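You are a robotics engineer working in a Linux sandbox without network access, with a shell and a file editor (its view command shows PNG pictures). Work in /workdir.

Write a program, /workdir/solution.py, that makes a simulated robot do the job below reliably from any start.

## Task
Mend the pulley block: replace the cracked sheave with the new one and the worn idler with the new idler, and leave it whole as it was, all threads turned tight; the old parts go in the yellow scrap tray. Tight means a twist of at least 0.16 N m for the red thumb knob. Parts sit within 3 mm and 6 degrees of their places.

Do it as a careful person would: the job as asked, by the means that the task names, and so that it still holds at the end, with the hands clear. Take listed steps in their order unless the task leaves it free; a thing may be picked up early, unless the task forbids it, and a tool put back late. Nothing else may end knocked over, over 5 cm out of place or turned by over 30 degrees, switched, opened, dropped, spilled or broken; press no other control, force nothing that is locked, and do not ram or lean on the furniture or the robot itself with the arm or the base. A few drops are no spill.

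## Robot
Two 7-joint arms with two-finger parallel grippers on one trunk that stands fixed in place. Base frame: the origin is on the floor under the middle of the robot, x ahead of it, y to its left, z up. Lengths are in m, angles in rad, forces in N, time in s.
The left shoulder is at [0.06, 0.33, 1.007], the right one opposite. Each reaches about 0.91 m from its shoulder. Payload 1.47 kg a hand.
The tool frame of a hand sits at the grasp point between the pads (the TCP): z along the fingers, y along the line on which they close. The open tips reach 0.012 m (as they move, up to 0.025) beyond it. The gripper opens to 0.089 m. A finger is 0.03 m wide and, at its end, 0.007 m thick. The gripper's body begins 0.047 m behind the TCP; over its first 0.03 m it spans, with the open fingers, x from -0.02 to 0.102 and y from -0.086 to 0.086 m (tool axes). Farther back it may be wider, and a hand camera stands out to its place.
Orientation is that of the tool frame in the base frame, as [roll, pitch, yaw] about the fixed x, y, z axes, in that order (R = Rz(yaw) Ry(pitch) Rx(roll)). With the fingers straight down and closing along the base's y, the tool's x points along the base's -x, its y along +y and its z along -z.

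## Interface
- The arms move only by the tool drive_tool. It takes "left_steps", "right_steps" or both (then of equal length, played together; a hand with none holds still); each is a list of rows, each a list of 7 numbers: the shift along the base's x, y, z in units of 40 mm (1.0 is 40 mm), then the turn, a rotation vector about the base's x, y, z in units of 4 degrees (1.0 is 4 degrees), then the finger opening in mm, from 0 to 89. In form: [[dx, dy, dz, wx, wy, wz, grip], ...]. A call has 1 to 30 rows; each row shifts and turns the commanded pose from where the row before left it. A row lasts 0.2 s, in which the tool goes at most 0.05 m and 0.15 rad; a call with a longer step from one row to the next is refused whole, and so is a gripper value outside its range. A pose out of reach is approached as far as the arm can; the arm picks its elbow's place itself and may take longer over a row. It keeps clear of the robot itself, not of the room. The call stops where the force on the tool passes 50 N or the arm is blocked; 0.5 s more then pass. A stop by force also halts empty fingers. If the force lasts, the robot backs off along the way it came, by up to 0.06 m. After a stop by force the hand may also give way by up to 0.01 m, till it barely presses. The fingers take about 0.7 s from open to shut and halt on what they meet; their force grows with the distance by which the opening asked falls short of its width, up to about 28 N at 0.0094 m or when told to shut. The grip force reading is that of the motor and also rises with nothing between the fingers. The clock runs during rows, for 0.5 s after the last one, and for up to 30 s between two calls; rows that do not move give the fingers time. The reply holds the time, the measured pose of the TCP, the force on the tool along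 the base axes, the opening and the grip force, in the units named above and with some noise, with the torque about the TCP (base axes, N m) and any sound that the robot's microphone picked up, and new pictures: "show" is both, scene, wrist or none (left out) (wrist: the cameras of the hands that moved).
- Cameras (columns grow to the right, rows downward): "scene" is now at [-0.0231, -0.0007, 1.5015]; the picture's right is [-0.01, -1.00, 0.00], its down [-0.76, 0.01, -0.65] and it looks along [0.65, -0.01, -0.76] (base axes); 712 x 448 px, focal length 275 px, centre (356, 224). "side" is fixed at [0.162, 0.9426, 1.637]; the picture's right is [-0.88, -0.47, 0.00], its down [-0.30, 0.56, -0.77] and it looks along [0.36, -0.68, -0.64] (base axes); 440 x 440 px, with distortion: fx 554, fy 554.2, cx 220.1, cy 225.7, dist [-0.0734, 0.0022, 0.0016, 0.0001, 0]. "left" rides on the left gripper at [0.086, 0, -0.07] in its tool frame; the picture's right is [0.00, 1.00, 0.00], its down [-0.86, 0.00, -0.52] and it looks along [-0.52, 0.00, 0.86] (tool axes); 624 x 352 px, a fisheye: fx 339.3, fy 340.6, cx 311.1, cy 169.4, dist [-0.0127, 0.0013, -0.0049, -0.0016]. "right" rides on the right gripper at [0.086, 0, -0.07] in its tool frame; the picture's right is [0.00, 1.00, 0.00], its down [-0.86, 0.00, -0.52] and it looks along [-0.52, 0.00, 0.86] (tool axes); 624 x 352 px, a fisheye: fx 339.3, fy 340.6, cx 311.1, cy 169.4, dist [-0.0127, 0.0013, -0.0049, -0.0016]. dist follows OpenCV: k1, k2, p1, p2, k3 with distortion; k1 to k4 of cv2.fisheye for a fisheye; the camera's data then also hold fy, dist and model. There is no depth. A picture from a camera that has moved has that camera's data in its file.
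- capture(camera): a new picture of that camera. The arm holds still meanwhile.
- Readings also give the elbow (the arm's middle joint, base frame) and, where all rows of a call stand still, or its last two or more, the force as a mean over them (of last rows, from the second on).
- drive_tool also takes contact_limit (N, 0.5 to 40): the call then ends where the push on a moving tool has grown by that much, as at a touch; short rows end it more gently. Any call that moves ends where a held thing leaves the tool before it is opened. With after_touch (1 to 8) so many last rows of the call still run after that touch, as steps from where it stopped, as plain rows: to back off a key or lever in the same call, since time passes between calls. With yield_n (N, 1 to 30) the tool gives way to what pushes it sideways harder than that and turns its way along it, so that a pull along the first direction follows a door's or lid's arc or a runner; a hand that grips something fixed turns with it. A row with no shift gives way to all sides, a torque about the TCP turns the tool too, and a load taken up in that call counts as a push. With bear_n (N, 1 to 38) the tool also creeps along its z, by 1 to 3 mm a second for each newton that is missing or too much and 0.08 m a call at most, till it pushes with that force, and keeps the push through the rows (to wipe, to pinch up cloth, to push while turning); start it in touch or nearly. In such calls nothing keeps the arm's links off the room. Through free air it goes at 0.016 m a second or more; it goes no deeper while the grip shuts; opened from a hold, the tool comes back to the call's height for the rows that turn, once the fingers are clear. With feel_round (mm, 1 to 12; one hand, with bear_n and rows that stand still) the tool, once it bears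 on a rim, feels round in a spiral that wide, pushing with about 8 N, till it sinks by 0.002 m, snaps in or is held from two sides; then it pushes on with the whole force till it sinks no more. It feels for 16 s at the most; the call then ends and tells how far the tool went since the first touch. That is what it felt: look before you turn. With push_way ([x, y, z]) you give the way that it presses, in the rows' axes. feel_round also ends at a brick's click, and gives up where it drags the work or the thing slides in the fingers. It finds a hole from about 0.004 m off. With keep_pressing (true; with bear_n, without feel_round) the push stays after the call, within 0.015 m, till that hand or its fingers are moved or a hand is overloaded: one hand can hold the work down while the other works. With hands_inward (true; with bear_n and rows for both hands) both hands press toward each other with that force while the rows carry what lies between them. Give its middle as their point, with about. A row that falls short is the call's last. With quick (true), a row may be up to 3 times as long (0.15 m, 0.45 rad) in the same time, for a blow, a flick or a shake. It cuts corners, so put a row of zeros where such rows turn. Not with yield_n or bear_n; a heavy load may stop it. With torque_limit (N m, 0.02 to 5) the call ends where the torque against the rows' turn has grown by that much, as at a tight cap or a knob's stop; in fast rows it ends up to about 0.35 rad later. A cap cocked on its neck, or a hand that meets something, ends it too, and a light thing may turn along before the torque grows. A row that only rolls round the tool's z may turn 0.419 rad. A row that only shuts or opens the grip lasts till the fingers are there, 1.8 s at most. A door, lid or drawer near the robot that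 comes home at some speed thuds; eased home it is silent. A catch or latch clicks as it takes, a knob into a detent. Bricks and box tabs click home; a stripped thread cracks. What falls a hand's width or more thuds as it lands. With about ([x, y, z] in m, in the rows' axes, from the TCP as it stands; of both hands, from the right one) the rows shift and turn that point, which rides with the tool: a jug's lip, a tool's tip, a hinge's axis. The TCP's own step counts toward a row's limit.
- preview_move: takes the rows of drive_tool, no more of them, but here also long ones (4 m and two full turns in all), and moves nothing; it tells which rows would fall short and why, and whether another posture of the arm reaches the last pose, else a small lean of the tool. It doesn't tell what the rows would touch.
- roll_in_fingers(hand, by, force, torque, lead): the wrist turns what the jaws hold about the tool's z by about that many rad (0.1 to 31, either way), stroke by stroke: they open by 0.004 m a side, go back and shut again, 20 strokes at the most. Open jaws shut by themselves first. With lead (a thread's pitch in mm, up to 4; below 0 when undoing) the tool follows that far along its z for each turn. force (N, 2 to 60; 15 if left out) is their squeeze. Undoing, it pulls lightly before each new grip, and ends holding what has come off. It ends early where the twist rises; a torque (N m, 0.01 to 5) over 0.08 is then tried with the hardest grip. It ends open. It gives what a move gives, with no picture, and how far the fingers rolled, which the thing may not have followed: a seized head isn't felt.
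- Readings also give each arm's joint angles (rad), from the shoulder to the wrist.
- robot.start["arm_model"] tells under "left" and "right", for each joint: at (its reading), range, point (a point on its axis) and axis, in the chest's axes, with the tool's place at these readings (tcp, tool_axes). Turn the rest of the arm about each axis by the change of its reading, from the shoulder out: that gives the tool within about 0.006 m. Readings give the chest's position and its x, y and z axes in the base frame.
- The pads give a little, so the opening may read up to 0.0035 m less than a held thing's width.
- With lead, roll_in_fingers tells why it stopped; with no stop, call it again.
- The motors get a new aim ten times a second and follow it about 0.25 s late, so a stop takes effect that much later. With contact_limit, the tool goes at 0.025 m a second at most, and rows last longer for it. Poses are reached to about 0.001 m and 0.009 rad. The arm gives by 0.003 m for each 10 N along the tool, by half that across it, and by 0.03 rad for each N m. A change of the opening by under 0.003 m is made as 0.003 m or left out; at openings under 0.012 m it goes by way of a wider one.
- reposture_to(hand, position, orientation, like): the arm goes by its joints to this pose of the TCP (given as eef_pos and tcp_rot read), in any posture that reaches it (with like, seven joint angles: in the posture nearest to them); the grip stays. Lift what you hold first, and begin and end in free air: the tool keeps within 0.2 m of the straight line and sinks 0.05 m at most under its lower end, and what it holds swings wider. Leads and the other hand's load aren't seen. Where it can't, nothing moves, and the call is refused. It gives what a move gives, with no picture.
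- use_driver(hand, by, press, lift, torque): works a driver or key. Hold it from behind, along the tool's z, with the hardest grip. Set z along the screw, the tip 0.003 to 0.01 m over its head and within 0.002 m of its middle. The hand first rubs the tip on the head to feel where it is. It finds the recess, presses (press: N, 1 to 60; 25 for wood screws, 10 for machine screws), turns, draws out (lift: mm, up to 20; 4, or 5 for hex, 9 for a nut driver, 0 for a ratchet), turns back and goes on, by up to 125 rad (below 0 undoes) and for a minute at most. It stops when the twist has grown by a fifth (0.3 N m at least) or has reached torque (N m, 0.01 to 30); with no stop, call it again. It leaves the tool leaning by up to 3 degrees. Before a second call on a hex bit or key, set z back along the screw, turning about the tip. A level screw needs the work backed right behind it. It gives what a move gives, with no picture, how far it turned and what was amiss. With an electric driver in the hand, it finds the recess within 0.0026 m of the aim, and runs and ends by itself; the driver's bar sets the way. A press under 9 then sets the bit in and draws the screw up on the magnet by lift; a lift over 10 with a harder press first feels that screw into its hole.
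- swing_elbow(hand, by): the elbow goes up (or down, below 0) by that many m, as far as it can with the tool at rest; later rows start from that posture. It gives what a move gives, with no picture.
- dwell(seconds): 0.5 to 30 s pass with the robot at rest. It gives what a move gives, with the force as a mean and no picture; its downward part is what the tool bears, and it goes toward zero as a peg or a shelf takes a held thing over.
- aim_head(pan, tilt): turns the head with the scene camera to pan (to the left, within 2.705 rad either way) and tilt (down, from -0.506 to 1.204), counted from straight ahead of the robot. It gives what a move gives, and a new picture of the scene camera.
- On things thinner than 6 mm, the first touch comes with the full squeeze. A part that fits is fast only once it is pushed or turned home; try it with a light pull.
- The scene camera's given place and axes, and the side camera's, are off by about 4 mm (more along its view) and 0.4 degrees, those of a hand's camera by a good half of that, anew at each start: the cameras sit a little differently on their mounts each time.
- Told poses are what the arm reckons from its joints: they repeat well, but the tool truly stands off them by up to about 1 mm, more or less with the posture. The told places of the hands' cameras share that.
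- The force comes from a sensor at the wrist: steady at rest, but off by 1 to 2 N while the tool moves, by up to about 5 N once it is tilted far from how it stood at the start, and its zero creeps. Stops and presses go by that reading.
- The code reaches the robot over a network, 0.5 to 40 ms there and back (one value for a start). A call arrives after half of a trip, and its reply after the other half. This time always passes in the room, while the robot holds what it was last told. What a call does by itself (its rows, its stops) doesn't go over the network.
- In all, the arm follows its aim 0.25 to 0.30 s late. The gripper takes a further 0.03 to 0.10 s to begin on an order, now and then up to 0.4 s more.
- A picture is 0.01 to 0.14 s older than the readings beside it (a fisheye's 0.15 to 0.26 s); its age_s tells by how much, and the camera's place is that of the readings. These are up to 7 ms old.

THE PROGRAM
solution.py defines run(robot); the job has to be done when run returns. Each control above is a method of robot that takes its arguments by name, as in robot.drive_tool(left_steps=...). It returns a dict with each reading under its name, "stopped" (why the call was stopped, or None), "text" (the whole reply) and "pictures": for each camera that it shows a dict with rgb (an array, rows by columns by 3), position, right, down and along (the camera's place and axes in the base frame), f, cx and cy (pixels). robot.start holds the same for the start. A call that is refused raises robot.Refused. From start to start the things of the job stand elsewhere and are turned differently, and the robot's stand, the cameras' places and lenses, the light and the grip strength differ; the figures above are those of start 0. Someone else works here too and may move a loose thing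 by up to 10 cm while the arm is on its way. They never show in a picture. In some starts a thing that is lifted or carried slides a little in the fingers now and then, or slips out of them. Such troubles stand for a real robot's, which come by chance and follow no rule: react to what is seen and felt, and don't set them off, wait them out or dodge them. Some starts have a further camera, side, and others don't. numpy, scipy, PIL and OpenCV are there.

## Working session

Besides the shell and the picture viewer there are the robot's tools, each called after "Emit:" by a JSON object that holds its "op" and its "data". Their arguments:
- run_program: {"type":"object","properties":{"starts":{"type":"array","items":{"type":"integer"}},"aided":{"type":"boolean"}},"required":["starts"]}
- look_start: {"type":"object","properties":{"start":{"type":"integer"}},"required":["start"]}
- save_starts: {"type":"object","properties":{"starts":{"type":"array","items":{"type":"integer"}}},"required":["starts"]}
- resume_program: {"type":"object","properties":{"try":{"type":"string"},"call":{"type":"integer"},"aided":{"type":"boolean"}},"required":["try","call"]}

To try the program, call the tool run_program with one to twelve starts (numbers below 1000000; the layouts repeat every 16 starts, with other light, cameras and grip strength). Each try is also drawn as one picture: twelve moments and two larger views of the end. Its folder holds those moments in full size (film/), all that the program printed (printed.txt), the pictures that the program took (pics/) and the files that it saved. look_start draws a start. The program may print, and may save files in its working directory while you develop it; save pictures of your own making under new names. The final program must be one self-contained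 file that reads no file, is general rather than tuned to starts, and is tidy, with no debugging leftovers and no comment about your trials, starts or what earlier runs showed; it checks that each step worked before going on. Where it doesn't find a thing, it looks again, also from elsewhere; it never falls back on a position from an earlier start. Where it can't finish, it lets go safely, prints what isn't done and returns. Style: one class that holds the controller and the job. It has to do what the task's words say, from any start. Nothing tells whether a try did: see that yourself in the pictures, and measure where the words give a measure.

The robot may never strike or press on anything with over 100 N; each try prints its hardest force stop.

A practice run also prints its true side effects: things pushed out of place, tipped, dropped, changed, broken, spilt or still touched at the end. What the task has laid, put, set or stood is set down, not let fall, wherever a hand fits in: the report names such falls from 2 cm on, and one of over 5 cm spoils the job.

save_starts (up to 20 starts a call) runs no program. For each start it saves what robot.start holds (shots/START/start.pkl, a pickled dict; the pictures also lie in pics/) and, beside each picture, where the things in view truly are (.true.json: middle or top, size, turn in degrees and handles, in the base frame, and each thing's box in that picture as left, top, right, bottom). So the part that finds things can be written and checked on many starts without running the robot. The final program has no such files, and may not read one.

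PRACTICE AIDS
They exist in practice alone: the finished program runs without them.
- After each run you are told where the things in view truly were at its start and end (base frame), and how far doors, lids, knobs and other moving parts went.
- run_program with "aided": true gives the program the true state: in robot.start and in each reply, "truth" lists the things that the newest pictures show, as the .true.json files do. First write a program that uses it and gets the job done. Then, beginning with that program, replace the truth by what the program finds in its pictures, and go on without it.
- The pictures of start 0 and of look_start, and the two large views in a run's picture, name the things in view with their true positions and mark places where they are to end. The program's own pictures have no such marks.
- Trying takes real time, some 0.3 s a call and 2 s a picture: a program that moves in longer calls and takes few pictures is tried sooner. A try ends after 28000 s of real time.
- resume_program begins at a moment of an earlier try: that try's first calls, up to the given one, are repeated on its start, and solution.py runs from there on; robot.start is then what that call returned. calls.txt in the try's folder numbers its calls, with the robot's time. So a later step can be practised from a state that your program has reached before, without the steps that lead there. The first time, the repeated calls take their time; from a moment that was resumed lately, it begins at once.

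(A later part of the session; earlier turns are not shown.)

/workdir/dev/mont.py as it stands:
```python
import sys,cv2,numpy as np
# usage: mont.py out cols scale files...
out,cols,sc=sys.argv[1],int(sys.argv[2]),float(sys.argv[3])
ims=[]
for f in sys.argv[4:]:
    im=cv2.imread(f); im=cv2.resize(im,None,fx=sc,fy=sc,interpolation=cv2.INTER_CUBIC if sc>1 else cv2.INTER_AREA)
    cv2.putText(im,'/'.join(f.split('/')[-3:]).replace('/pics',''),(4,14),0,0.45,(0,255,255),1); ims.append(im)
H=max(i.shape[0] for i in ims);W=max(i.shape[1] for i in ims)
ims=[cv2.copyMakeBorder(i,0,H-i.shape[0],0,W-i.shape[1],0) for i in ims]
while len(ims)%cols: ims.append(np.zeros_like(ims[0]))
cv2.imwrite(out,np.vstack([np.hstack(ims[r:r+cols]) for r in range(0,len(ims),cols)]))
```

```bash
cd /workdir && P=runs/003_start1/pics; python3 dev/mont.py pics/m.png 2 1.0 $P/006_left.png $P/024_left.png $P/026_left.png $P/033_left.png $P/049_left.png $P/052_left.png; cat runs/003_start1/calls.txt | cut -c1-200 | head -20; ls -la --time-style=full-iso runs/003_start1 | head -8;  ls -la --time-style=full-iso solution.py
```

```text
1 1.8 s drive_tool
2 4.8 s drive_tool
3 6.6 s drive_tool
4 8.0 s drive_tool
5 8.1 s capture
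6 40.3 s roll_in_fingers
7 40.4 s capture
8 73.4 s roll_in_fingers
9 73.4 s capture
10 106.4 s roll_in_fingers
11 106.5 s capture
12 140.6 s roll_in_fingers
13 140.7 s capture
14 173.3 s roll_in_fingers
15 173.4 s capture
16 204.8 s roll_in_fingers
17 204.8 s capture
18 206.3 s drive_tool
19 206.4 s capture
20 210.9 s drive_tool
total 10752
drwxr-xr-x 4 agent agent    4096 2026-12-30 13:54:54.103352291 +0000 .
drwxr-xr-x 4 agent agent    4096 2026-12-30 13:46:35.511328455 +0000 ..
-rw-r--r-- 1 agent agent     916 1970-01-01 00:00:00.000000000 +0000 calls.txt
drwxr-xr-x 2 agent agent    4096 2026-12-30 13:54:54.095352291 +0000 film
-rw-r--r-- 1 agent agent 1628915 1970-01-01 00:00:00.000000000 +0000 film.png
drwxr-xr-x 2 agent agent    4096 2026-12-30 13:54:43.527694117 +0000 pics
-rw-r--r-- 1 agent agent    5475 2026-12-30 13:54:39.247246478 +0000 printed.txt
-rw-r--r-- 1 agent agent 3995 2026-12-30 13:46:15.459413987 +0000 solution.py
```

View /workdir/pics/m.png

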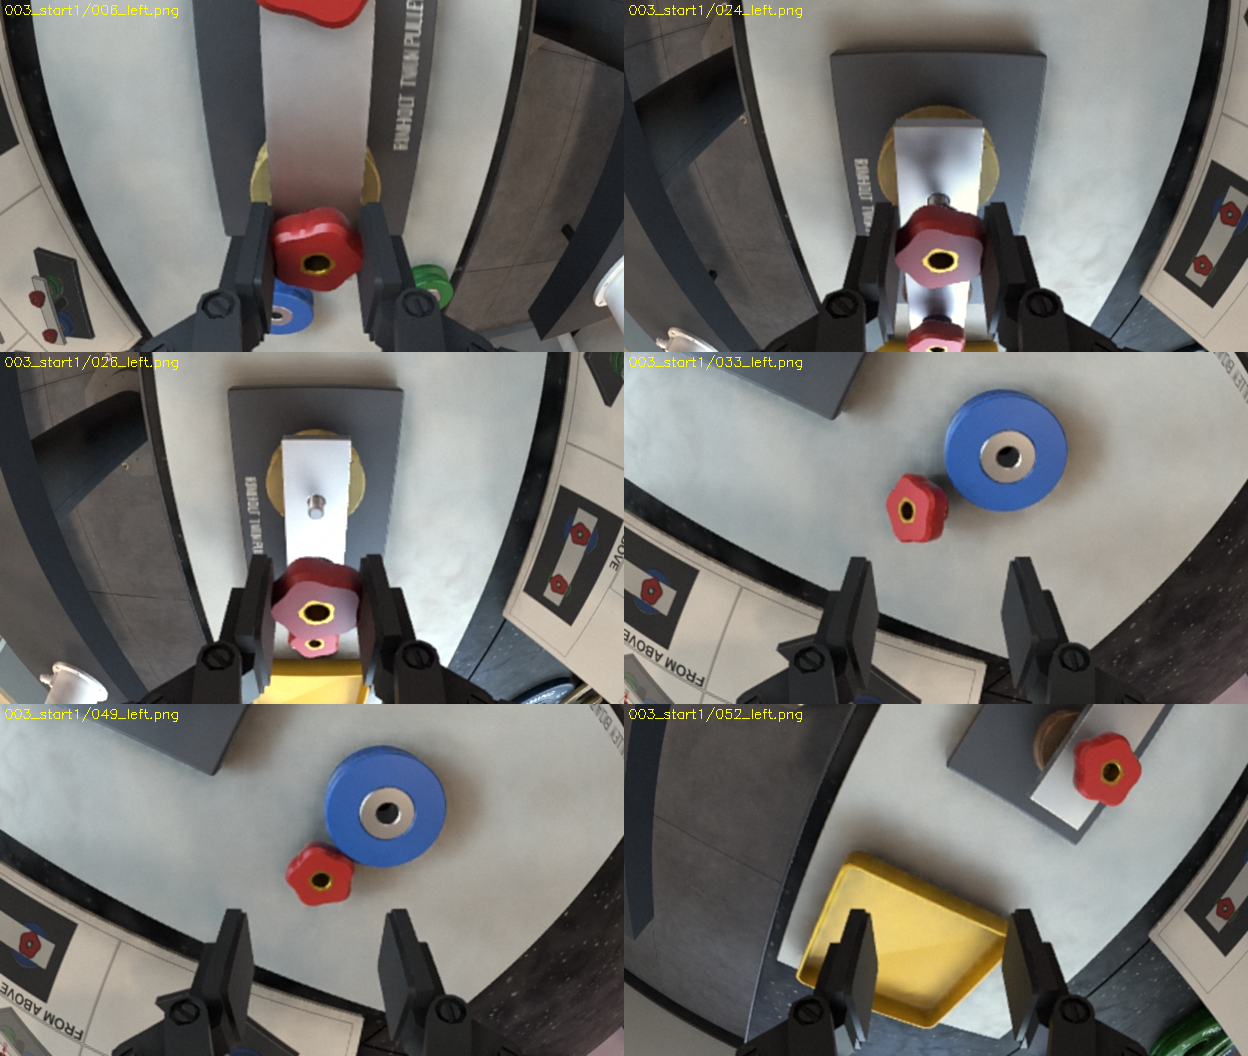

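```bash
cd /workdir
cat > dev/lib.py <<'EOF'
import numpy as np, cv2, pickle, json
from scipy.spatial.transform import Rotation as Rot
PI=np.pi
def down(yaw,lean=0.):
    return Rot.from_euler('z', yaw).as_matrix() @ Rot.from_euler('y', lean).as_matrix() @ np.diag([-1., 1., -1.])
def tip(w): return np.interp(w,[0,10,20,34,46,58,70,89],[24.4,25.1,25.3,24.7,23.2,21.4,18.7,12.1])/1000

class C:
    def __init__(s, robot):
        s.r = robot; s.st = dict(robot.start); s.n = 0
        s.grip = {h: min(89., s.st[h+'_grip_width']*1000) for h in ('left','right')}
        s.p={};s.yaw={};s.lean={}
        for h in ('left','right'):
            s.p[h]=s.pos(h); R=s.rot(h)
            y=np.arctan2(-R[0,1],R[1,1]); j=s.st[h+'_joint angles'][6]
            est=(j+2.7)*(1 if h=='left' else -1)
            s.yaw[h]=y+2*PI*np.round((est-y)/(2*PI)); s.lean[h]=0.
    def upd(s, rep, tag=''):
        s.st.update(rep); s.last = rep
        return rep
    def pos(s,h): return np.array(s.st[h+'_eef_pos'])
    def rot(s,h): return Rot.from_euler('xyz', s.st[h+'_tcp_rot']).as_matrix()
    def extra(s):
        return ' | '.join(l for l in s.last['text'].split('\n') if not l.startswith(('left_','right_','time','chest','head','left joints','right joints')))[:150]
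    def say(s,h,tag=''):
        st=s.st
        print(tag,'t',st['time'],'p',st[h+'_eef_pos'],'r',st[h+'_tcp_rot'],'F',st[h+'_force'],'T',st[h+'_ft_torque'],'w',st[h+'_grip_width'],'gf',st[h+'_grasp_force'],'j7',st[h+'_joint angles'][6],s.extra())
    def move(s,h,p=None,yaw=None,lean=None,grip=None,step=0.04,turn=0.14,still=0,**kw):
        p0,y0,l0=s.p[h],s.yaw[h],s.lean[h]
        p=p0 if p is None else np.array(p,float); y=y0 if yaw is None else yaw; l=l0 if lean is None else lean
        if grip is not None: s.grip[h]=grip
        d=p-p0
        n=int(max(1,np.ceil(np.linalg.norm(d)/step-1e-6),np.ceil(np.hypot(y-y0,l-l0)/turn-1e-6)))
        Rs=[down(y0+(y-y0)*i/n,l0+(l-l0)*i/n) for i in range(n+1)]
        rows=[[*map(float,d/n/0.04),*map(float,np.degrees(Rot.from_matrix(b@a.T).as_rotvec())/4),float(s.grip[h])] for a,b in zip(Rs,Rs[1:])]
        rows+=[[0,0,0,0,0,0,float(s.grip[h])]]*still
        s.p[h],s.yaw[h],s.lean[h]=p,y,l
        for i in range(0,len(rows),30):
            rep=s.upd(s.r.drive_tool(**{h+'_steps':rows[i:i+30]},**kw))
            if rep['stopped']:
                u=d/max(1e-9,np.linalg.norm(d))
                s.p[h]=p0+u*((s.pos(h)-p0)@u)
                if abs(y-y0)>1e-3:
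                    R=s.rot(h); ym=np.arctan2(-R[0,1],R[1,1]); mid=(y+y0)/2
                    s.yaw[h]=ym+2*PI*np.round((mid-ym)/(2*PI))
                break
        return rep
    def z(s,h,z,**kw):
        p=s.p[h].copy(); p[2]=z
        return s.move(h,p,**kw)
    def jaw(s,h,mm):
        s.grip[h]=mm
        return s.upd(s.r.drive_tool(**{h+'_steps':[[0,0,0,0,0,0,float(mm)]]}))
    def snap(s,cam,tag):
        rep=s.upd(s.r.capture(camera=cam))
        pic=rep['pictures'][cam]
        d={k:v for k,v in s.st.items() if k not in('pictures',)}
        d['pic']=pic
        pickle.dump(d,open(f'snap_{s.n:03d}_{tag}.pkl','wb')); s.n+=1
        return pic
    def tr(s,*names):
        for t in s.st['truth']:
            if t['name'] in names: print('   TRUTH',t['name'],t['centre'],t['yaw'],t['tilt'],t['foot_top_z'])
EOF
cat > dev/e3.py <<'EOF'
S=np.radians(288)
def run(robot):
    c=C(robot)
    bx,by=0.52,0.07
    h='left'
    c.move('right',[0.35,-0.35,1.05])
    for k,(py,park) in enumerate(((by+0.047,(0.63,0.24)),(by-0.047,(0.63,0.31)))):
        c.move(h,[bx,py,0.92],grip=50)
        y0=PI/2-2*PI/5*1   # a lobe faces a jaw
        c.move(h,yaw=y0,turn=0.41); c.say(h)
        c.snap(h,'knob')
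        c.z(h,0.863,step=0.02)
        for i in range(10):
            c.jaw(h,20)
            if i==0 and k==0:
                c.say(h,'grip')
                for j in range(8):
                    c.move(h,yaw=c.yaw[h]+0.06,still=2); c.say(h,' loosen')
            c.move(h,yaw=y0+S,turn=0.419); c.say(h,'roll')
            z=c.p[h][2]
            c.z(h,z+0.003,still=2); c.say(h,' pull')
            if i>3 and c.st[h+'_force'][2]>-2: break
            c.z(h,z+0.001,grip=44,still=1)
            c.move(h,yaw=y0,turn=0.419)
        c.z(h,0.90,step=0.01); c.say(h,'lift'); c.move(h,yaw=PI/2,turn=0.41); c.snap(h,'lift'); c.tr('red thumb knob')
        c.move(h,[*park,0.90])
        c.z(h,0.808)
        c.z(h,0.79,step=0.002,contact_limit=3); c.say(h,'down')
        c.jaw(h,44); c.z(h,0.86); c.snap(h,'parked'); c.tr('red thumb knob'); c.z(h,0.90)
    c.move(h,[bx,by,0.92],yaw=0,grip=50); c.snap(h,'bar')
    c.move(h,yaw=PI/2,turn=0.41)
    c.z(h,0.8275+0.0247,step=0.02); c.say(h)
    c.jaw(h,20); c.say(h,'bargrip'); c.snap(h,'barheld')
    c.z(h,0.885,step=0.005,contact_limit=8); c.say(h,'barlift'); c.snap(h,'barlift'); c.tr('cover bar')
    c.move(h,[bx+0.11,by,0.885])
    c.z(h,0.806); c.z(h,0.79,step=0.002,contact_limit=3); c.say(h,'down')
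    c.jaw(h,50); c.z(h,0.90); c.move(h,yaw=0,turn=0.41); c.snap(h,'barparked'); c.tr('cover bar')
    c.move(h,[bx,by,0.90]); c.snap(h,'open'); c.tr('brass spacer','cable keeper')
EOF
cat dev/lib.py dev/e3.py > solution.py
```

```text
(no output)
```

Emit:
{"op": "run_program", "data": {"starts": [1], "aided": true}}

```text
start 1: the program ran to its end; ended at 198 s after 130 calls; force stops 0; side effects: none; picture: runs/004_start1/film.png
truly, at the start (base frame, m): new sheave middle [0.549, 0.248, 0.781], turned -125.0 degrees; new idler middle [0.437, 0.234, 0.781], turned 47.0 degrees; cable keeper middle [0.52, 0.07, 0.806], turned -90.0 degrees; cover bar middle [0.52, 0.07, 0.83], turned -90.0 degrees; red thumb knob middle [0.52, 0.117, 0.845], turned -90.0 degrees; red thumb knob middle [0.52, 0.023, 0.845], turned -90.0 degrees; cracked sheave middle [0.52, 0.117, 0.806], turned -90.0 degrees; worn idler middle [0.52, 0.023, 0.806], turned -90.0 degrees; scrap top [0.51, -0.19, 0.776], turned -90.0 degrees; yellow scrap tray middle [0.51, -0.19, 0.784], turned -90.0 degrees; pulley bracket middle [0.52, 0.07, 0.809], turned -90.0 degrees; pulley board middle [0.55, 0.07, 0.766], turned -90.0 degrees
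truly, at the end (base frame, m): brass spacer middle [0.52, 0.117, 0.82], turned -90.0 degrees; new sheave middle [0.549, 0.248, 0.781], turned -125.0 degrees; brass spacer middle [0.52, 0.023, 0.82], turned -90.0 degrees; new idler middle [0.437, 0.234, 0.781], turned 47.0 degrees; cable keeper middle [0.52, 0.07, 0.806], turned -90.0 degrees; cover bar middle [0.63, 0.07, 0.776], turned -90.0 degrees; red thumb knob middle [0.631, 0.239, 0.782], turned -161.0 degrees; red thumb knob middle [0.63, 0.309, 0.782], turned -161.0 degrees; cracked sheave middle [0.52, 0.117, 0.806], turned -90.0 degrees; worn idler middle [0.52, 0.023, 0.806], turned -90.0 degrees; scrap top [0.51, -0.19, 0.776], turned -90.0 degrees; pulley bracket middle [0.52, 0.07, 0.809], turned -90.0 degrees; pulley board middle [0.55, 0.07, 0.766], turned -90.0 degrees; yellow scrap tray middle [0.51, -0.19, 0.784], turned -90.0 degrees; pulley block leaflet middle [0.821, 0.149, 0.893], turned -87.0 degrees
truly, parts that move: check scale tare button slides from 0 (shut) to 2 (open) mm: -0 at the start, -0 to -0 on the way, -0 at the end
4 gf 27.7 j7 2.335 
roll t 147.7 p [0.5204, 0.0223, 0.8687] r [3.14, 0.002, 2.201] F [-1.2, -1.5, 1.8] T [-0.03, 0.04, 0.01] w 0.0324 gf 28.1 j7 2.339 
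 pull t 148.9 p [0.5204, 0.0223, 0.8687] r [3.14, 0.002, 2.199] F [1.7, -3.4, -3.6] T [-0.07, -0.04, 0.03] w 0.0324 gf 27.8 j7 2.339 
roll t 157.0 p [0.5202, 0.0228, 0.8699] r [-3.142, 0.005, 2.203] F [-1.1, -0.3, 2.3] T [-0.01, 0.0, -0.05] w 0.0324 gf 27.6 j7 2.351 
 pull t 158.1 p [0.5202, 0.0228, 0.8699] r [3.14, 0.005, 2.2] F [1.1, -0.8, -5.0] T [-0.02, -0.05, 0.01] w 0.0324 gf 27.9 j7 2.351 
roll t 165.9 p [0.5205, 0.0227, 0.8708] r [3.14, 0.003, 2.205] F [-0.1, -0.2, 2.2] T [-0.05, 0.02, 0.0] w 0.0328 gf 27.9 j7 2.347 
 pull t 167.1 p [0.5205, 0.023, 0.8728] r [3.14, 0.004, 2.201] F [0.1, 0.3, 0.0] T [-0.06, 0.01, -0.01] w 0.0328 gf 27.8 j7 2.346 
lift t 168.2 p [0.5201, 0.0226, 0.8999] r [3.14, 0.004, 2.199] F [0.2, 0.2, -0.3] T [-0.03, 0.03, 0.0] w 0.0328 gf 27.9 j7 2.37 
   TRUTH red thumb knob [0.631, 0.239, 0.782] -161.0 0 [0.772, 0.793]
   TRUTH red thumb knob [0.52, 0.022, 0.881] -161.0 0 [0.871, 0.892]
down t 175.9 p [0.6302, 0.3099, 0.8008] r [-3.14, 0.002, -1.569] F [-0.1, 0.6, 0.8] T [-0.02, 0.03, -0.01] w 0.0328 gf 27.6 j7 -1.794 stopped in row 6 (left hand): the force on the tool changed by as much as was asked; the commanded pose now lies on the row's line, as far along as th
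   TRUTH red thumb knob [0.631, 0.239, 0.782] -161.0 0 [0.772, 0.793]
   TRUTH red thumb knob [0.63, 0.309, 0.782] -161.0 0 [0.772, 0.793]
 t 184.3 p [0.5193, 0.0698, 0.8534] r [3.14, 0.001, -1.571] F [0.3, 0.3, 0.3] T [-0.06, 0.01, 0.01] w 0.0496 gf 0.0 j7 -1.183 
bargrip t 185.2 p [0.5197, 0.07, 0.8528] r [3.14, 0.001, -1.571] F [0.1, 0.1, 0.7] T [-0.06, -0.01, -0.01] w 0.034 gf 27.9 j7 -1.185 
barlift t 187.2 p [0.5197, 0.0707, 0.886] r [3.14, 0.001, -1.571] F [0.1, 0.2, -0.9] T [-0.03, 0.01, 0.0] w 0.034 gf 27.9 j7 -1.162 
   TRUTH cover bar [0.52, 0.07, 0.864] -90.0 0 [0.859, 0.868]
down t 192.2 p [0.6296, 0.0705, 0.7984] r [3.14, 0.001, -1.571] F [0.4, 0.3, -0.1] T [-0.12, -0.01, 0.0] w 0.034 gf 28.1 j7 -1.319 stopped in row 7 (left hand): the force on the tool changed by as much as was asked; the commanded pose now lies on the row's line, as far along as th
   TRUTH cover bar [0.63, 0.07, 0.776] -90.0 0 [0.772, 0.78]
   TRUTH brass spacer [0.52, 0.117, 0.82] -90.0 0 [0.815, 0.826]
   TRUTH brass spacer [0.52, 0.023, 0.82] -90.0 0 [0.815, 0.826]
   TRUTH cable keeper [0.52, 0.07, 0.806] -90.0 0 [0.786, 0.826]
```

```bash
cd /workdir; cut -c1-250 runs/004_start1/printed.txt | head -48
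```

```text
 t 4.3 p [0.5202, 0.1173, 0.9201] r [-3.141, -0.002, -2.826] F [-0.2, 0.0, 0.0] T [-0.01, -0.03, 0.0] w 0.05 gf 0.0 j7 -2.431 
grip t 6.6 p [0.52, 0.1168, 0.8627] r [3.141, -0.002, -2.829] F [-0.1, 0.1, 0.5] T [-0.05, -0.02, 0.0] w 0.0324 gf 27.9 j7 -2.452 
 loosen t 7.8 p [0.52, 0.1168, 0.8627] r [3.141, -0.002, -2.779] F [0.3, 0.4, 0.0] T [-0.02, -0.01, -0.3] w 0.0324 gf 28.0 j7 -2.403 
 loosen t 8.9 p [0.52, 0.1169, 0.8627] r [3.141, -0.002, -2.714] F [0.3, 0.4, 0.1] T [-0.01, -0.01, -0.27] w 0.0324 gf 27.6 j7 -2.34 
 loosen t 10.1 p [0.52, 0.1169, 0.8627] r [3.141, -0.002, -2.66] F [0.2, 0.5, 0.2] T [-0.04, 0.0, -0.23] w 0.0324 gf 27.4 j7 -2.288 
 loosen t 11.2 p [0.52, 0.1169, 0.8627] r [-3.142, -0.001, -2.591] F [0.0, 0.2, 0.1] T [-0.02, 0.0, -0.2] w 0.0324 gf 27.7 j7 -2.222 
 loosen t 12.4 p [0.52, 0.1169, 0.8627] r [-3.142, -0.002, -2.534] F [-0.1, 0.0, 0.2] T [-0.01, -0.02, -0.15] w 0.0324 gf 28.0 j7 -2.164 
 loosen t 13.5 p [0.5199, 0.1169, 0.8628] r [-3.141, -0.002, -2.472] F [0.0, -0.1, 0.2] T [0.0, -0.01, -0.12] w 0.0324 gf 28.3 j7 -2.103 
 loosen t 14.7 p [0.5199, 0.1169, 0.8628] r [3.142, -0.001, -2.41] F [0.1, 0.1, 0.2] T [0.0, 0.0, -0.08] w 0.0324 gf 27.9 j7 -2.044 
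 loosen t 15.8 p [0.5199, 0.1169, 0.8628] r [-3.141, -0.002, -2.348] F [0.1, 0.3, 0.2] T [0.0, 0.0, -0.04] w 0.0324 gf 28.0 j7 -1.984 
roll t 18.6 p [0.5202, 0.1167, 0.8638] r [-3.141, -0.002, 2.203] F [-1.3, 0.2, 1.9] T [0.0, 0.04, -0.04] w 0.0324 gf 27.9 j7 2.304 
 pull t 19.7 p [0.5202, 0.1167, 0.8638] r [3.142, -0.002, 2.201] F [1.4, -0.8, -5.4] T [-0.02, -0.04, 0.03] w 0.0324 gf 27.7 j7 2.304 
roll t 27.8 p [0.5204, 0.1166, 0.8652] r [-3.138, -0.002, 2.201] F [-1.2, -2.0, 1.9] T [-0.02, 0.03, 0.01] w 0.0324 gf 28.8 j7 2.304 
 pull t 28.9 p [0.5203, 0.1166, 0.8652] r [-3.138, -0.002, 2.199] F [1.9, -3.3, -4.3] T [-0.05, -0.02, 0.03] w 0.0324 gf 27.8 j7 2.304 
roll t 36.8 p [0.5203, 0.1162, 0.8655] r [-3.141, 0.0, 2.201] F [-0.3, -2.5, 0.0] T [-0.01, 0.01, -0.02] w 0.0324 gf 28.0 j7 2.321 
 pull t 37.9 p [0.5203, 0.1162, 0.8655] r [-3.141, 0.0, 2.201] F [1.4, -3.3, -4.0] T [-0.05, -0.04, -0.01] w 0.0324 gf 28.7 j7 2.321 
roll t 45.9 p [0.52, 0.1168, 0.8676] r [3.141, 0.004, 2.203] F [-1.1, -0.1, 2.6] T [0.0, 0.03, -0.02] w 0.0328 gf 27.8 j7 2.33 
 pull t 47.0 p [0.5199, 0.1168, 0.8676] r [-3.141, 0.004, 2.201] F [0.7, -0.6, -2.5] T [-0.02, -0.02, 0.03] w 0.0328 gf 28.5 j7 2.328 
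roll t 54.8 p [0.5204, 0.1165, 0.868] r [-3.138, 0.002, 2.203] F [-1.6, -1.5, 2.0] T [-0.08, 0.05, 0.0] w 0.0328 gf 28.2 j7 2.323 
 pull t 56.0 p [0.5204, 0.1165, 0.8681] r [-3.138, 0.004, 2.203] F [1.6, -3.4, -4.5] T [-0.1, -0.02, 0.01] w 0.0328 gf 28.1 j7 2.323 
roll t 63.8 p [0.5201, 0.1168, 0.8691] r [3.141, 0.003, 2.201] F [-1.1, -0.2, 2.5] T [-0.01, 0.03, -0.01] w 0.0328 gf 28.1 j7 2.33 
 pull t 64.9 p [0.52, 0.1168, 0.8692] r [3.141, 0.004, 2.197] F [1.5, -0.8, -5.2] T [-0.04, -0.02, 0.04] w 0.0328 gf 28.2 j7 2.33 
roll t 72.8 p [0.5203, 0.1167, 0.8704] r [-3.138, 0.0, 2.201] F [-0.5, -1.7, 1.8] T [-0.2, 0.07, 0.0] w 0.0328 gf 27.5 j7 2.335 
 pull t 74.0 p [0.5203, 0.1166, 0.8704] r [-3.138, -0.002, 2.198] F [1.4, -0.3, -2.5] T [-0.27, 0.11, 0.02] w 0.0328 gf 27.9 j7 2.332 
roll t 81.8 p [0.5204, 0.1165, 0.8712] r [-3.142, -0.002, 2.204] F [-0.2, -0.4, 2.1] T [-0.04, 0.01, -0.01] w 0.0328 gf 28.0 j7 2.347 
 pull t 82.9 p [0.5205, 0.1167, 0.8731] r [3.14, -0.002, 2.199] F [0.0, -0.1, -0.3] T [-0.01, 0.0, 0.0] w 0.0328 gf 28.0 j7 2.346 
lift t 84.1 p [0.5202, 0.1169, 0.9002] r [3.14, -0.002, 2.199] F [0.0, 0.2, 0.0] T [-0.04, -0.01, 0.0] w 0.0328 gf 28.1 j7 2.384 
   TRUTH red thumb knob [0.52, 0.116, 0.881] -161.0 0 [0.871, 0.892]
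   TRUTH red thumb knob [0.52, 0.023, 0.845] -90.0 0 [0.835, 0.856]
down t 91.1 p [0.6306, 0.2398, 0.8013] r [-3.14, 0.0, -1.569] F [0.0, 0.2, 0.4] T [-0.04, -0.01, 0.0] w 0.0328 gf 27.5 j7 -1.641 stopped in row 6 (left hand): the force on the tool changed by as much as was asked; the commanded pose now lies on the r
   TRUTH red thumb knob [0.631, 0.239, 0.782] -161.0 0 [0.772, 0.793]
   TRUTH red thumb knob [0.52, 0.023, 0.845] -90.0 0 [0.835, 0.856]
 t 97.1 p [0.5204, 0.0229, 0.9204] r [-3.141, 0.002, -2.831] F [0.0, -0.1, 0.3] T [0.0, -0.02, -0.01] w 0.0496 gf 0.1 j7 -2.304 
roll t 102.4 p [0.5202, 0.0227, 0.8642] r [-3.141, 0.004, 2.197] F [-1.1, -0.3, 1.4] T [0.05, 0.0, -0.03] w 0.0324 gf 28.0 j7 2.321 
 pull t 103.5 p [0.5202, 0.0227, 0.8642] r [-3.141, 0.004, 2.197] F [0.8, -0.8, -4.9] T [0.0, -0.08, 0.03] w 0.0324 gf 27.2 j7 2.321 
roll t 111.4 p [0.5203, 0.0225, 0.865] r [3.14, 0.005, 2.199] F [-0.9, -1.7, 1.9] T [0.0, 0.02, -0.04] w 0.0324 gf 28.1 j7 2.328 
 pull t 112.6 p [0.5203, 0.0225, 0.865] r [3.14, 0.005, 2.199] F [1.8, -3.1, -3.4] T [-0.09, -0.05, -0.01] w 0.0324 gf 28.1 j7 2.328 
roll t 120.5 p [0.5202, 0.0226, 0.8658] r [-3.14, 0.002, 2.195] F [-1.4, 1.1, 1.7] T [-0.03, 0.0, -0.01] w 0.0324 gf 27.7 j7 2.325 
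 pull t 121.6 p [0.5202, 0.0226, 0.8658] r [-3.14, 0.002, 2.194] F [0.9, 0.0, -4.9] T [-0.08, -0.06, 0.03] w 0.0324 gf 27.9 j7 2.323 
roll t 129.4 p [0.5203, 0.0226, 0.8672] r [3.141, 0.005, 2.199] F [-0.8, -1.3, 1.5] T [-0.03, 0.03, 0.01] w 0.0324 gf 28.0 j7 2.328 
 pull t 130.6 p [0.5203, 0.0226, 0.8672] r [-3.14, 0.005, 2.197] F [1.7, -3.1, -3.8] T [-0.06, -0.06, 0.03] w 0.0324 gf 28.0 j7 2.327 
roll t 138.6 p [0.5201, 0.023, 0.8678] r [-3.142, 0.004, 2.197] F [-1.4, 1.1, 2.3] T [-0.02, 0.06, -0.02] w 0.0324 gf 28.1 j7 2.334 
 pull t 139.7 p [0.5201, 0.023, 0.8679] r [-3.142, 0.004, 2.197] F [1.2, -0.3, -5.0] T [-0.05, -0.01, 0.0] w 0.0324 gf 27.7 j7 2.335 
roll t 147.7 p [0.5204, 0.0223, 0.8687] r [3.14, 0.002, 2.201] F [-1.2, -1.5, 1.8] T [-0.03, 0.04, 0.01] w 0.0324 gf 28.1 j7 2.339 
 pull t 148.9 p [0.5204, 0.0223, 0.8687] r [3.14, 0.002, 2.199] F [1.7, -3.4, -3.6] T [-0.07, -0.04, 0.03] w 0.0324 gf 27.8 j7 2.339 
roll t 157.0 p [0.5202, 0.0228, 0.8699] r [-3.142, 0.005, 2.203] F [-1.1, -0.3, 2.3] T [-0.01, 0.0, -0.05] w 0.0324 gf 27.6 j7 2.351 
 pull t 158.1 p [0.5202, 0.0228, 0.8699] r [3.14, 0.005, 2.2] F [1.1, -0.8, -5.0] T [-0.02, -0.05, 0.01] w 0.0324 gf 27.9 j7 2.351 
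roll t 165.9 p [0.5205, 0.0227, 0.8708] r [3.14, 0.003, 2.205] F [-0.1, -0.2, 2.2] T [-0.05, 0.02, 0.0] w 0.0328 gf 27.9 j7 2.347 
```

```bash
cd /workdir
P=runs/004_start1/pics; ls $P | grep left.png | tr '\n' ' '; L=($(ls $P/*left.png)); python3 dev/mont.py pics/m.png 2 1.25 ${L[3]} ${L[7]} ${L[8]} ${L[9]} ${L[10]} ${L[11]}
```

```text
000_left.png 004_left.png 068_left.png 075_left.png 080_left.png 131_left.png 138_left.png 141_left.png 146_left.png 148_left.png 156_left.png 158_left.png 
```

View /workdir/pics/m.png

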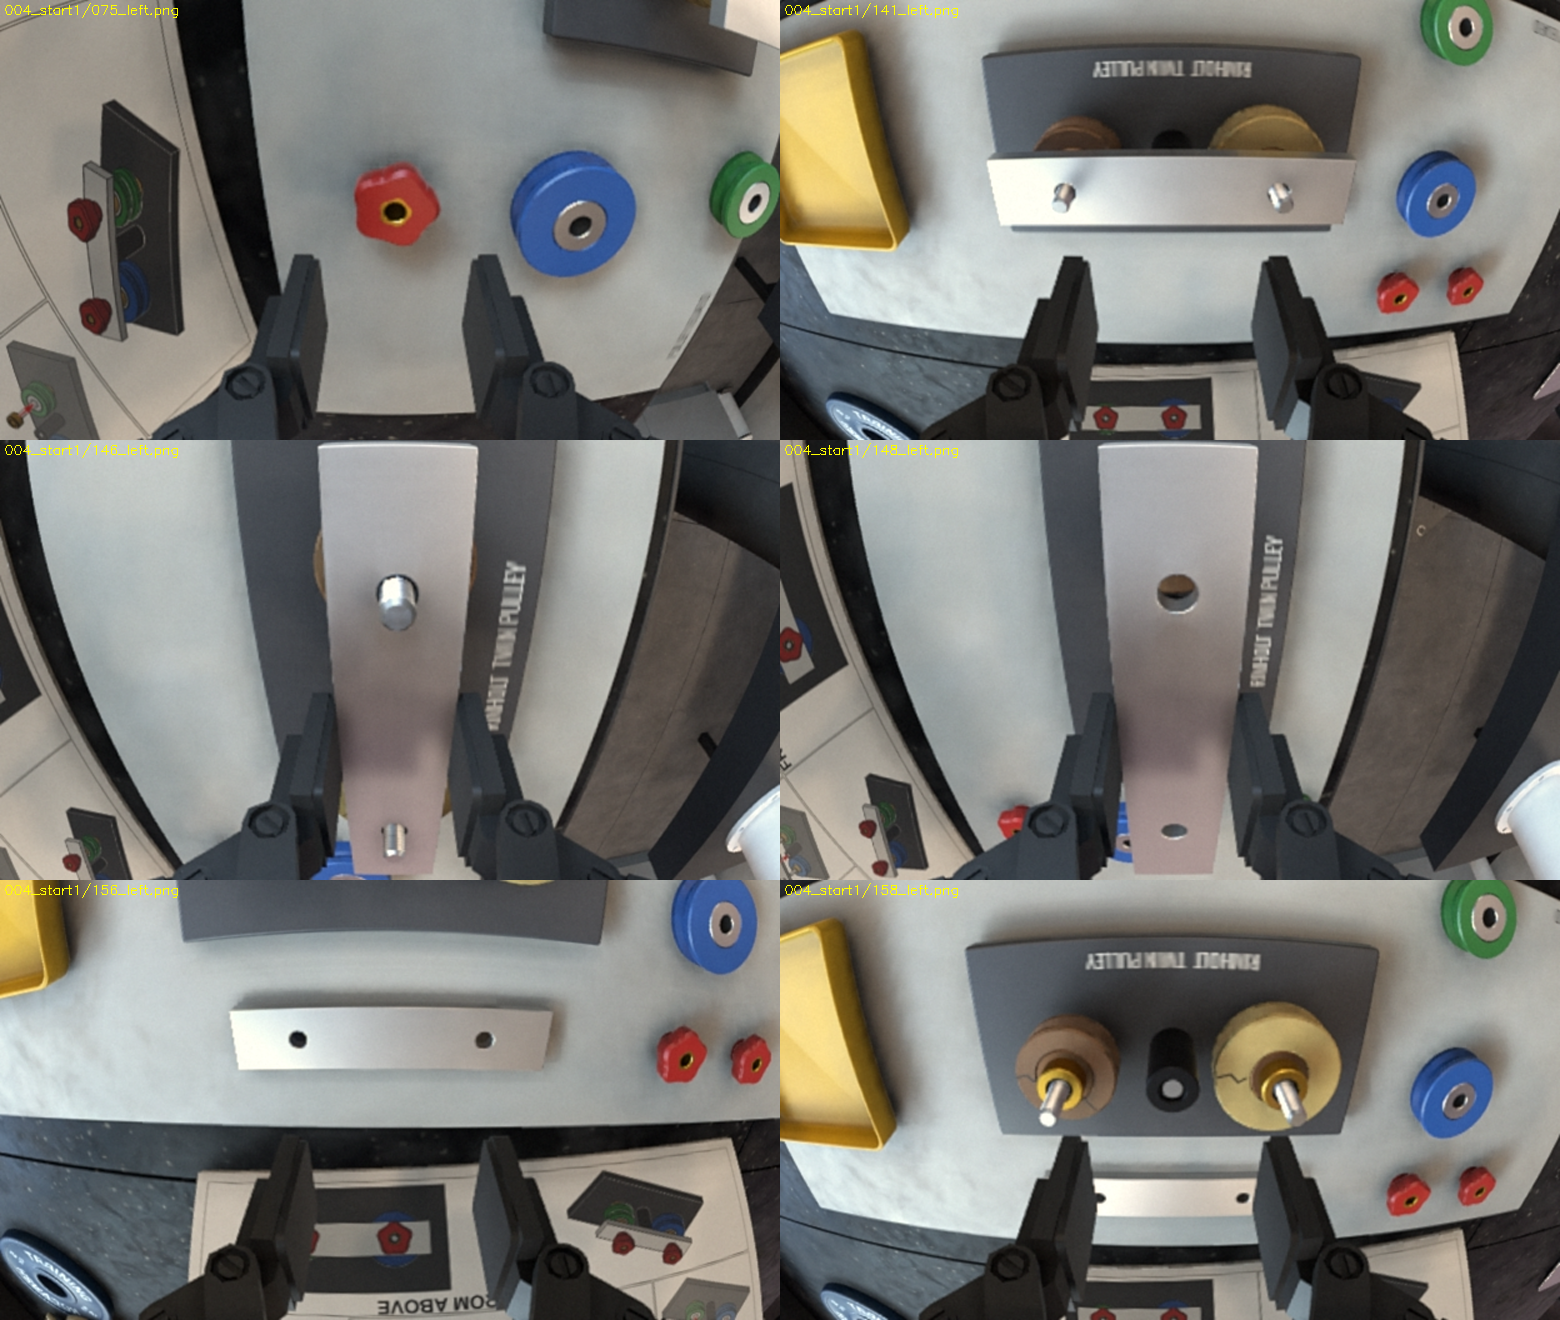

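```bash
cd /workdir && cat > dev/e4.py <<'EOF'
S=np.radians(288)
def run(robot):
    c=C(robot) if 'left_eef_pos' in robot.start else None
    if c is None:
        robot.start.update(robot.dwell(seconds=0.5)); c=C(robot)
    bx,by=0.52,0.07
    h='left'
    c.p[h]=np.array([bx,by,0.90]); c.yaw[h]=0.; c.grip[h]=50
    pins=[np.array([bx,by+0.047]),np.array([bx,by-0.047])]
    parks=[np.array([0.435,0.12]),np.array([0.435,0.06])]
    for pin,park in zip(pins,parks):
        c.move(h,[*pin,0.88],yaw=PI/2,grip=32)
        c.z(h,0.8165+0.0253,step=0.02); c.jaw(h,8); c.say(h,'spacer')
        c.z(h,0.885,step=0.01,contact_limit=8); c.say(h,'lift'); c.snap(h,'spacerheld')
        c.move(h,[*park,0.885]); c.z(h,0.806); c.z(h,0.79,step=0.002,contact_limit=3); c.say(h,'down')
        c.jaw(h,32); c.z(h,0.86); c.snap(h,'spacerparked'); c.tr('brass spacer'); c.z(h,0.885)
    # old wheels, leaned, by the left arm
    for pin,d,spot,yaw,lean in ((pins[0],58,(0.54,-0.22),PI-0.8,0.3),(pins[1],46,(0.48,-0.16),PI-0.8,0.3)):
        c.move(h,[*pin,0.90],grip=d+12); c.move(h,yaw=yaw,turn=0.41); c.move(h,lean=lean)
        zt=down(yaw,lean)[:,2]
        print('tool z',zt)
        low=np.array([*pin,0.795+0.015*np.sin(lean)])
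        p=low-zt*tip(d)-np.array([zt[0],zt[1],0])*0.008
        c.move(h,[p[0],p[1],0.89]); c.snap(h,'leanview'); c.move(h,p,step=0.02,contact_limit=5); c.say(h,'at')
        c.jaw(h,d-15); c.say(h,'wheel')
        c.z(h,p[2]+0.06,step=0.01,contact_limit=8); c.say(h,'lift'); c.snap(h,'wheelheld'); c.tr('cracked sheave','worn idler')
        q=p.copy(); q[:2]+=np.array(spot)-pin; q[2]+=0.06
        c.move(h,q); c.say(h,'overtray'); c.z(h,p[2]-0.010); c.z(h,p[2]-0.03,step=0.002,contact_limit=3); c.say(h,'down')
        c.jaw(h,d+8); c.z(h,0.89); c.snap(h,'tray'); c.tr('cracked sheave','worn idler')
    c.move(h,[bx,by,0.92],lean=0); c.move(h,yaw=PI/2,turn=0.41); c.snap(h,'bare')
    # new sheave with offsets
    c.move(h,[0.549,0.248,0.90],grip=72); c.z(h,0.7735+tip(58)); c.jaw(h,40); c.say(h,'new')
    c.z(h,0.89); c.snap(h,'newheld'); c.tr('new sheave')
    z0=0.846+0.0015+tip(58)
    for off in (0.0,0.001,0.0015,0.002,0.003):
        c.move(h,[pins[0][0],pins[0][1]+off,z0+0.004]); 
        c.z(h,z0-0.010,step=0.002,contact_limit=6); c.say(h,f'off{off}')
        if off==0.003: break
        c.z(h,z0+0.004,step=0.01)
    c.upd(robot.drive_tool(left_steps=[[0,0,0,0,0,0,40]]*3,bear_n=6,feel_round=5)); c.say(h,'feel'); print(c.last['text'][-500:])
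    c.snap(h,'felt'); c.tr('new sheave','pulley bracket')
EOF
cat dev/lib.py dev/e4.py > solution.py
```

```text
(no output)
```

Emit:
{"op": "resume_program", "data": {"try": "004_start1", "call": 129, "aided": true}}

```text
start 1: the program ran to its end; ended at 298 s after 78 calls; force stops 0; side effects: pb sheave0 is still touched; picture: runs/005_start1/film.png
truly, at the start (base frame, m): new sheave middle [0.549, 0.248, 0.781], turned -125.0 degrees; new idler middle [0.437, 0.234, 0.781], turned 47.0 degrees; cable keeper middle [0.52, 0.07, 0.806], turned -90.0 degrees; cover bar middle [0.52, 0.07, 0.83], turned -90.0 degrees; red thumb knob middle [0.52, 0.117, 0.845], turned -90.0 degrees; red thumb knob middle [0.52, 0.023, 0.845], turned -90.0 degrees; cracked sheave middle [0.52, 0.117, 0.806], turned -90.0 degrees; worn idler middle [0.52, 0.023, 0.806], turned -90.0 degrees; scrap top [0.51, -0.19, 0.776], turned -90.0 degrees; yellow scrap tray middle [0.51, -0.19, 0.784], turned -90.0 degrees; pulley bracket middle [0.52, 0.07, 0.809], turned -90.0 degrees; pulley board middle [0.55, 0.07, 0.766], turned -90.0 degrees
truly, at the end (base frame, m): brass spacer middle [0.435, 0.119, 0.777], turned -90.0 degrees; new sheave middle [0.52, 0.117, 0.806], turned -125.0 degrees; brass spacer middle [0.52, 0.023, 0.791], turned -90.0 degrees; brass spacer middle [0.435, 0.06, 0.777], turned -90.0 degrees; new idler middle [0.437, 0.234, 0.781], turned 47.0 degrees; cable keeper middle [0.52, 0.07, 0.806], turned -104.0 degrees; cover bar middle [0.63, 0.07, 0.776], turned -90.0 degrees; red thumb knob middle [0.631, 0.239, 0.782], turned -161.0 degrees; red thumb knob middle [0.63, 0.309, 0.782], turned -161.0 degrees; cracked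 sheave middle [0.54, -0.22, 0.785], turned -91.0 degrees; worn idler middle [0.48, -0.16, 0.785], turned -90.0 degrees; scrap top [0.51, -0.19, 0.776], turned -90.0 degrees; pulley bracket middle [0.52, 0.07, 0.809], turned -90.0 degrees; pulley board middle [0.55, 0.07, 0.766], turned -90.0 degrees; pulley block leaflet middle [0.821, 0.149, 0.893], turned -87.0 degrees; yellow scrap tray middle [0.51, -0.19, 0.784], turned -90.0 degrees
truly, parts that move: check scale tare button slides from 0 (shut) to 2 (open) mm: -0 at the start, -0 to -0 on the way, -0 at the end
428 
   TRUTH cracked sheave [0.54, -0.22, 0.785] -91.0 0 [0.776, 0.794]
   TRUTH worn idler [0.52, 0.023, 0.857] -90.0 0 [0.848, 0.866]
overtray t 257.8 p [0.474, -0.1518, 0.8817] r [-3.142, -0.299, -0.801] F [0.4, 0.0, -0.2] T [0.0, 0.08, -0.02] w 0.0444 gf 28.0 j7 -0.031 
down t 260.8 p [0.4735, -0.1529, 0.8094] r [-3.142, -0.299, -0.801] F [0.3, -0.1, 0.5] T [0.02, 0.07, -0.01] w 0.0444 gf 27.8 j7 -0.054 stopped in row 4 (left hand): the force on the tool changed by as much as was asked; the commanded pose now lies on the row's line, as far along as th
   TRUTH cracked sheave [0.54, -0.22, 0.785] -91.0 0 [0.776, 0.794]
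   TRUTH worn idler [0.48, -0.16, 0.785] -90.0 0 [0.776, 0.794]
new t 269.4 p [0.5483, 0.2488, 0.795] r [3.14, -0.002, -1.571] F [-0.1, 0.5, 0.6] T [-0.08, -0.03, -0.01] w 0.0576 gf 27.9 j7 -1.557 
   TRUTH new sheave [0.549, 0.248, 0.877] -125.0 0 [0.868, 0.886]
off0.0 t 274.0 p [0.5198, 0.1174, 0.8593] r [3.138, -0.002, -1.571] F [-0.1, 0.4, 0.0] T [-0.07, -0.02, 0.0] w 0.0576 gf 27.6 j7 -1.206 
off0.001 t 277.7 p [0.5194, 0.1183, 0.859] r [3.138, -0.002, -1.571] F [-0.2, 0.5, -0.2] T [-0.08, -0.05, -0.01] w 0.0576 gf 27.8 j7 -1.206 
off0.0015 t 281.3 p [0.5195, 0.1185, 0.8584] r [3.138, 0.0, -1.571] F [-0.4, 0.4, -0.1] T [-0.06, -0.07, 0.0] w 0.0576 gf 28.0 j7 -1.204 
off0.002 t 284.9 p [0.5196, 0.1194, 0.859] r [3.138, -0.002, -1.571] F [-0.3, 0.4, -0.3] T [-0.06, -0.06, 0.0] w 0.0576 gf 27.8 j7 -1.204 
off0.003 t 288.6 p [0.5197, 0.1193, 0.8596] r [3.14, -0.003, -1.571] F [0.9, -2.5, 0.8] T [-0.15, -0.04, 0.0] w 0.0576 gf 27.5 j7 -1.22 
feel t 297.8 p [0.52, 0.117, 0.8201] r [-3.14, 0.019, -1.571] F [-0.5, 0.6, 0.8] T [-0.1, -0.03, 0.0] w 0.0576 gf 28.0 j7 -1.206 the left tool went since the first touch: [0.0001, -0.0023, -0.0273] | stopped in row 3 (left hand): it sank and bears again, or is held from two side
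1
right_joint angles: [1.079, -0.995, -0.7, 2.327, -0.574, 1.662, -2.555]
right_elbow: [-0.0159, -0.543, 1.2]
left joints allow a turn about the tool's z of: [1.92, -4.887]
the left tool went since the first touch: [0.0001, -0.0023, -0.0273]
chest position: [0.0002, -0.0, 1.007]
chest axes: [[1.0, 0.0, 0.0], [0.0, 1.0, 0.0], [0.0, 0.0, 1.0]]
head pan, tilt: [-0.105, 0.955]
stopped in row 3 (left hand): it sank and bears again, or is held from two sides; the commanded pose is now the measured one
   TRUTH new sheave [0.52, 0.117, 0.806] -125.0 1 [0.797, 0.815]
   TRUTH pulley bracket [0.52, 0.07, 0.809] -90.0 0 [0.772, 0.846]
```

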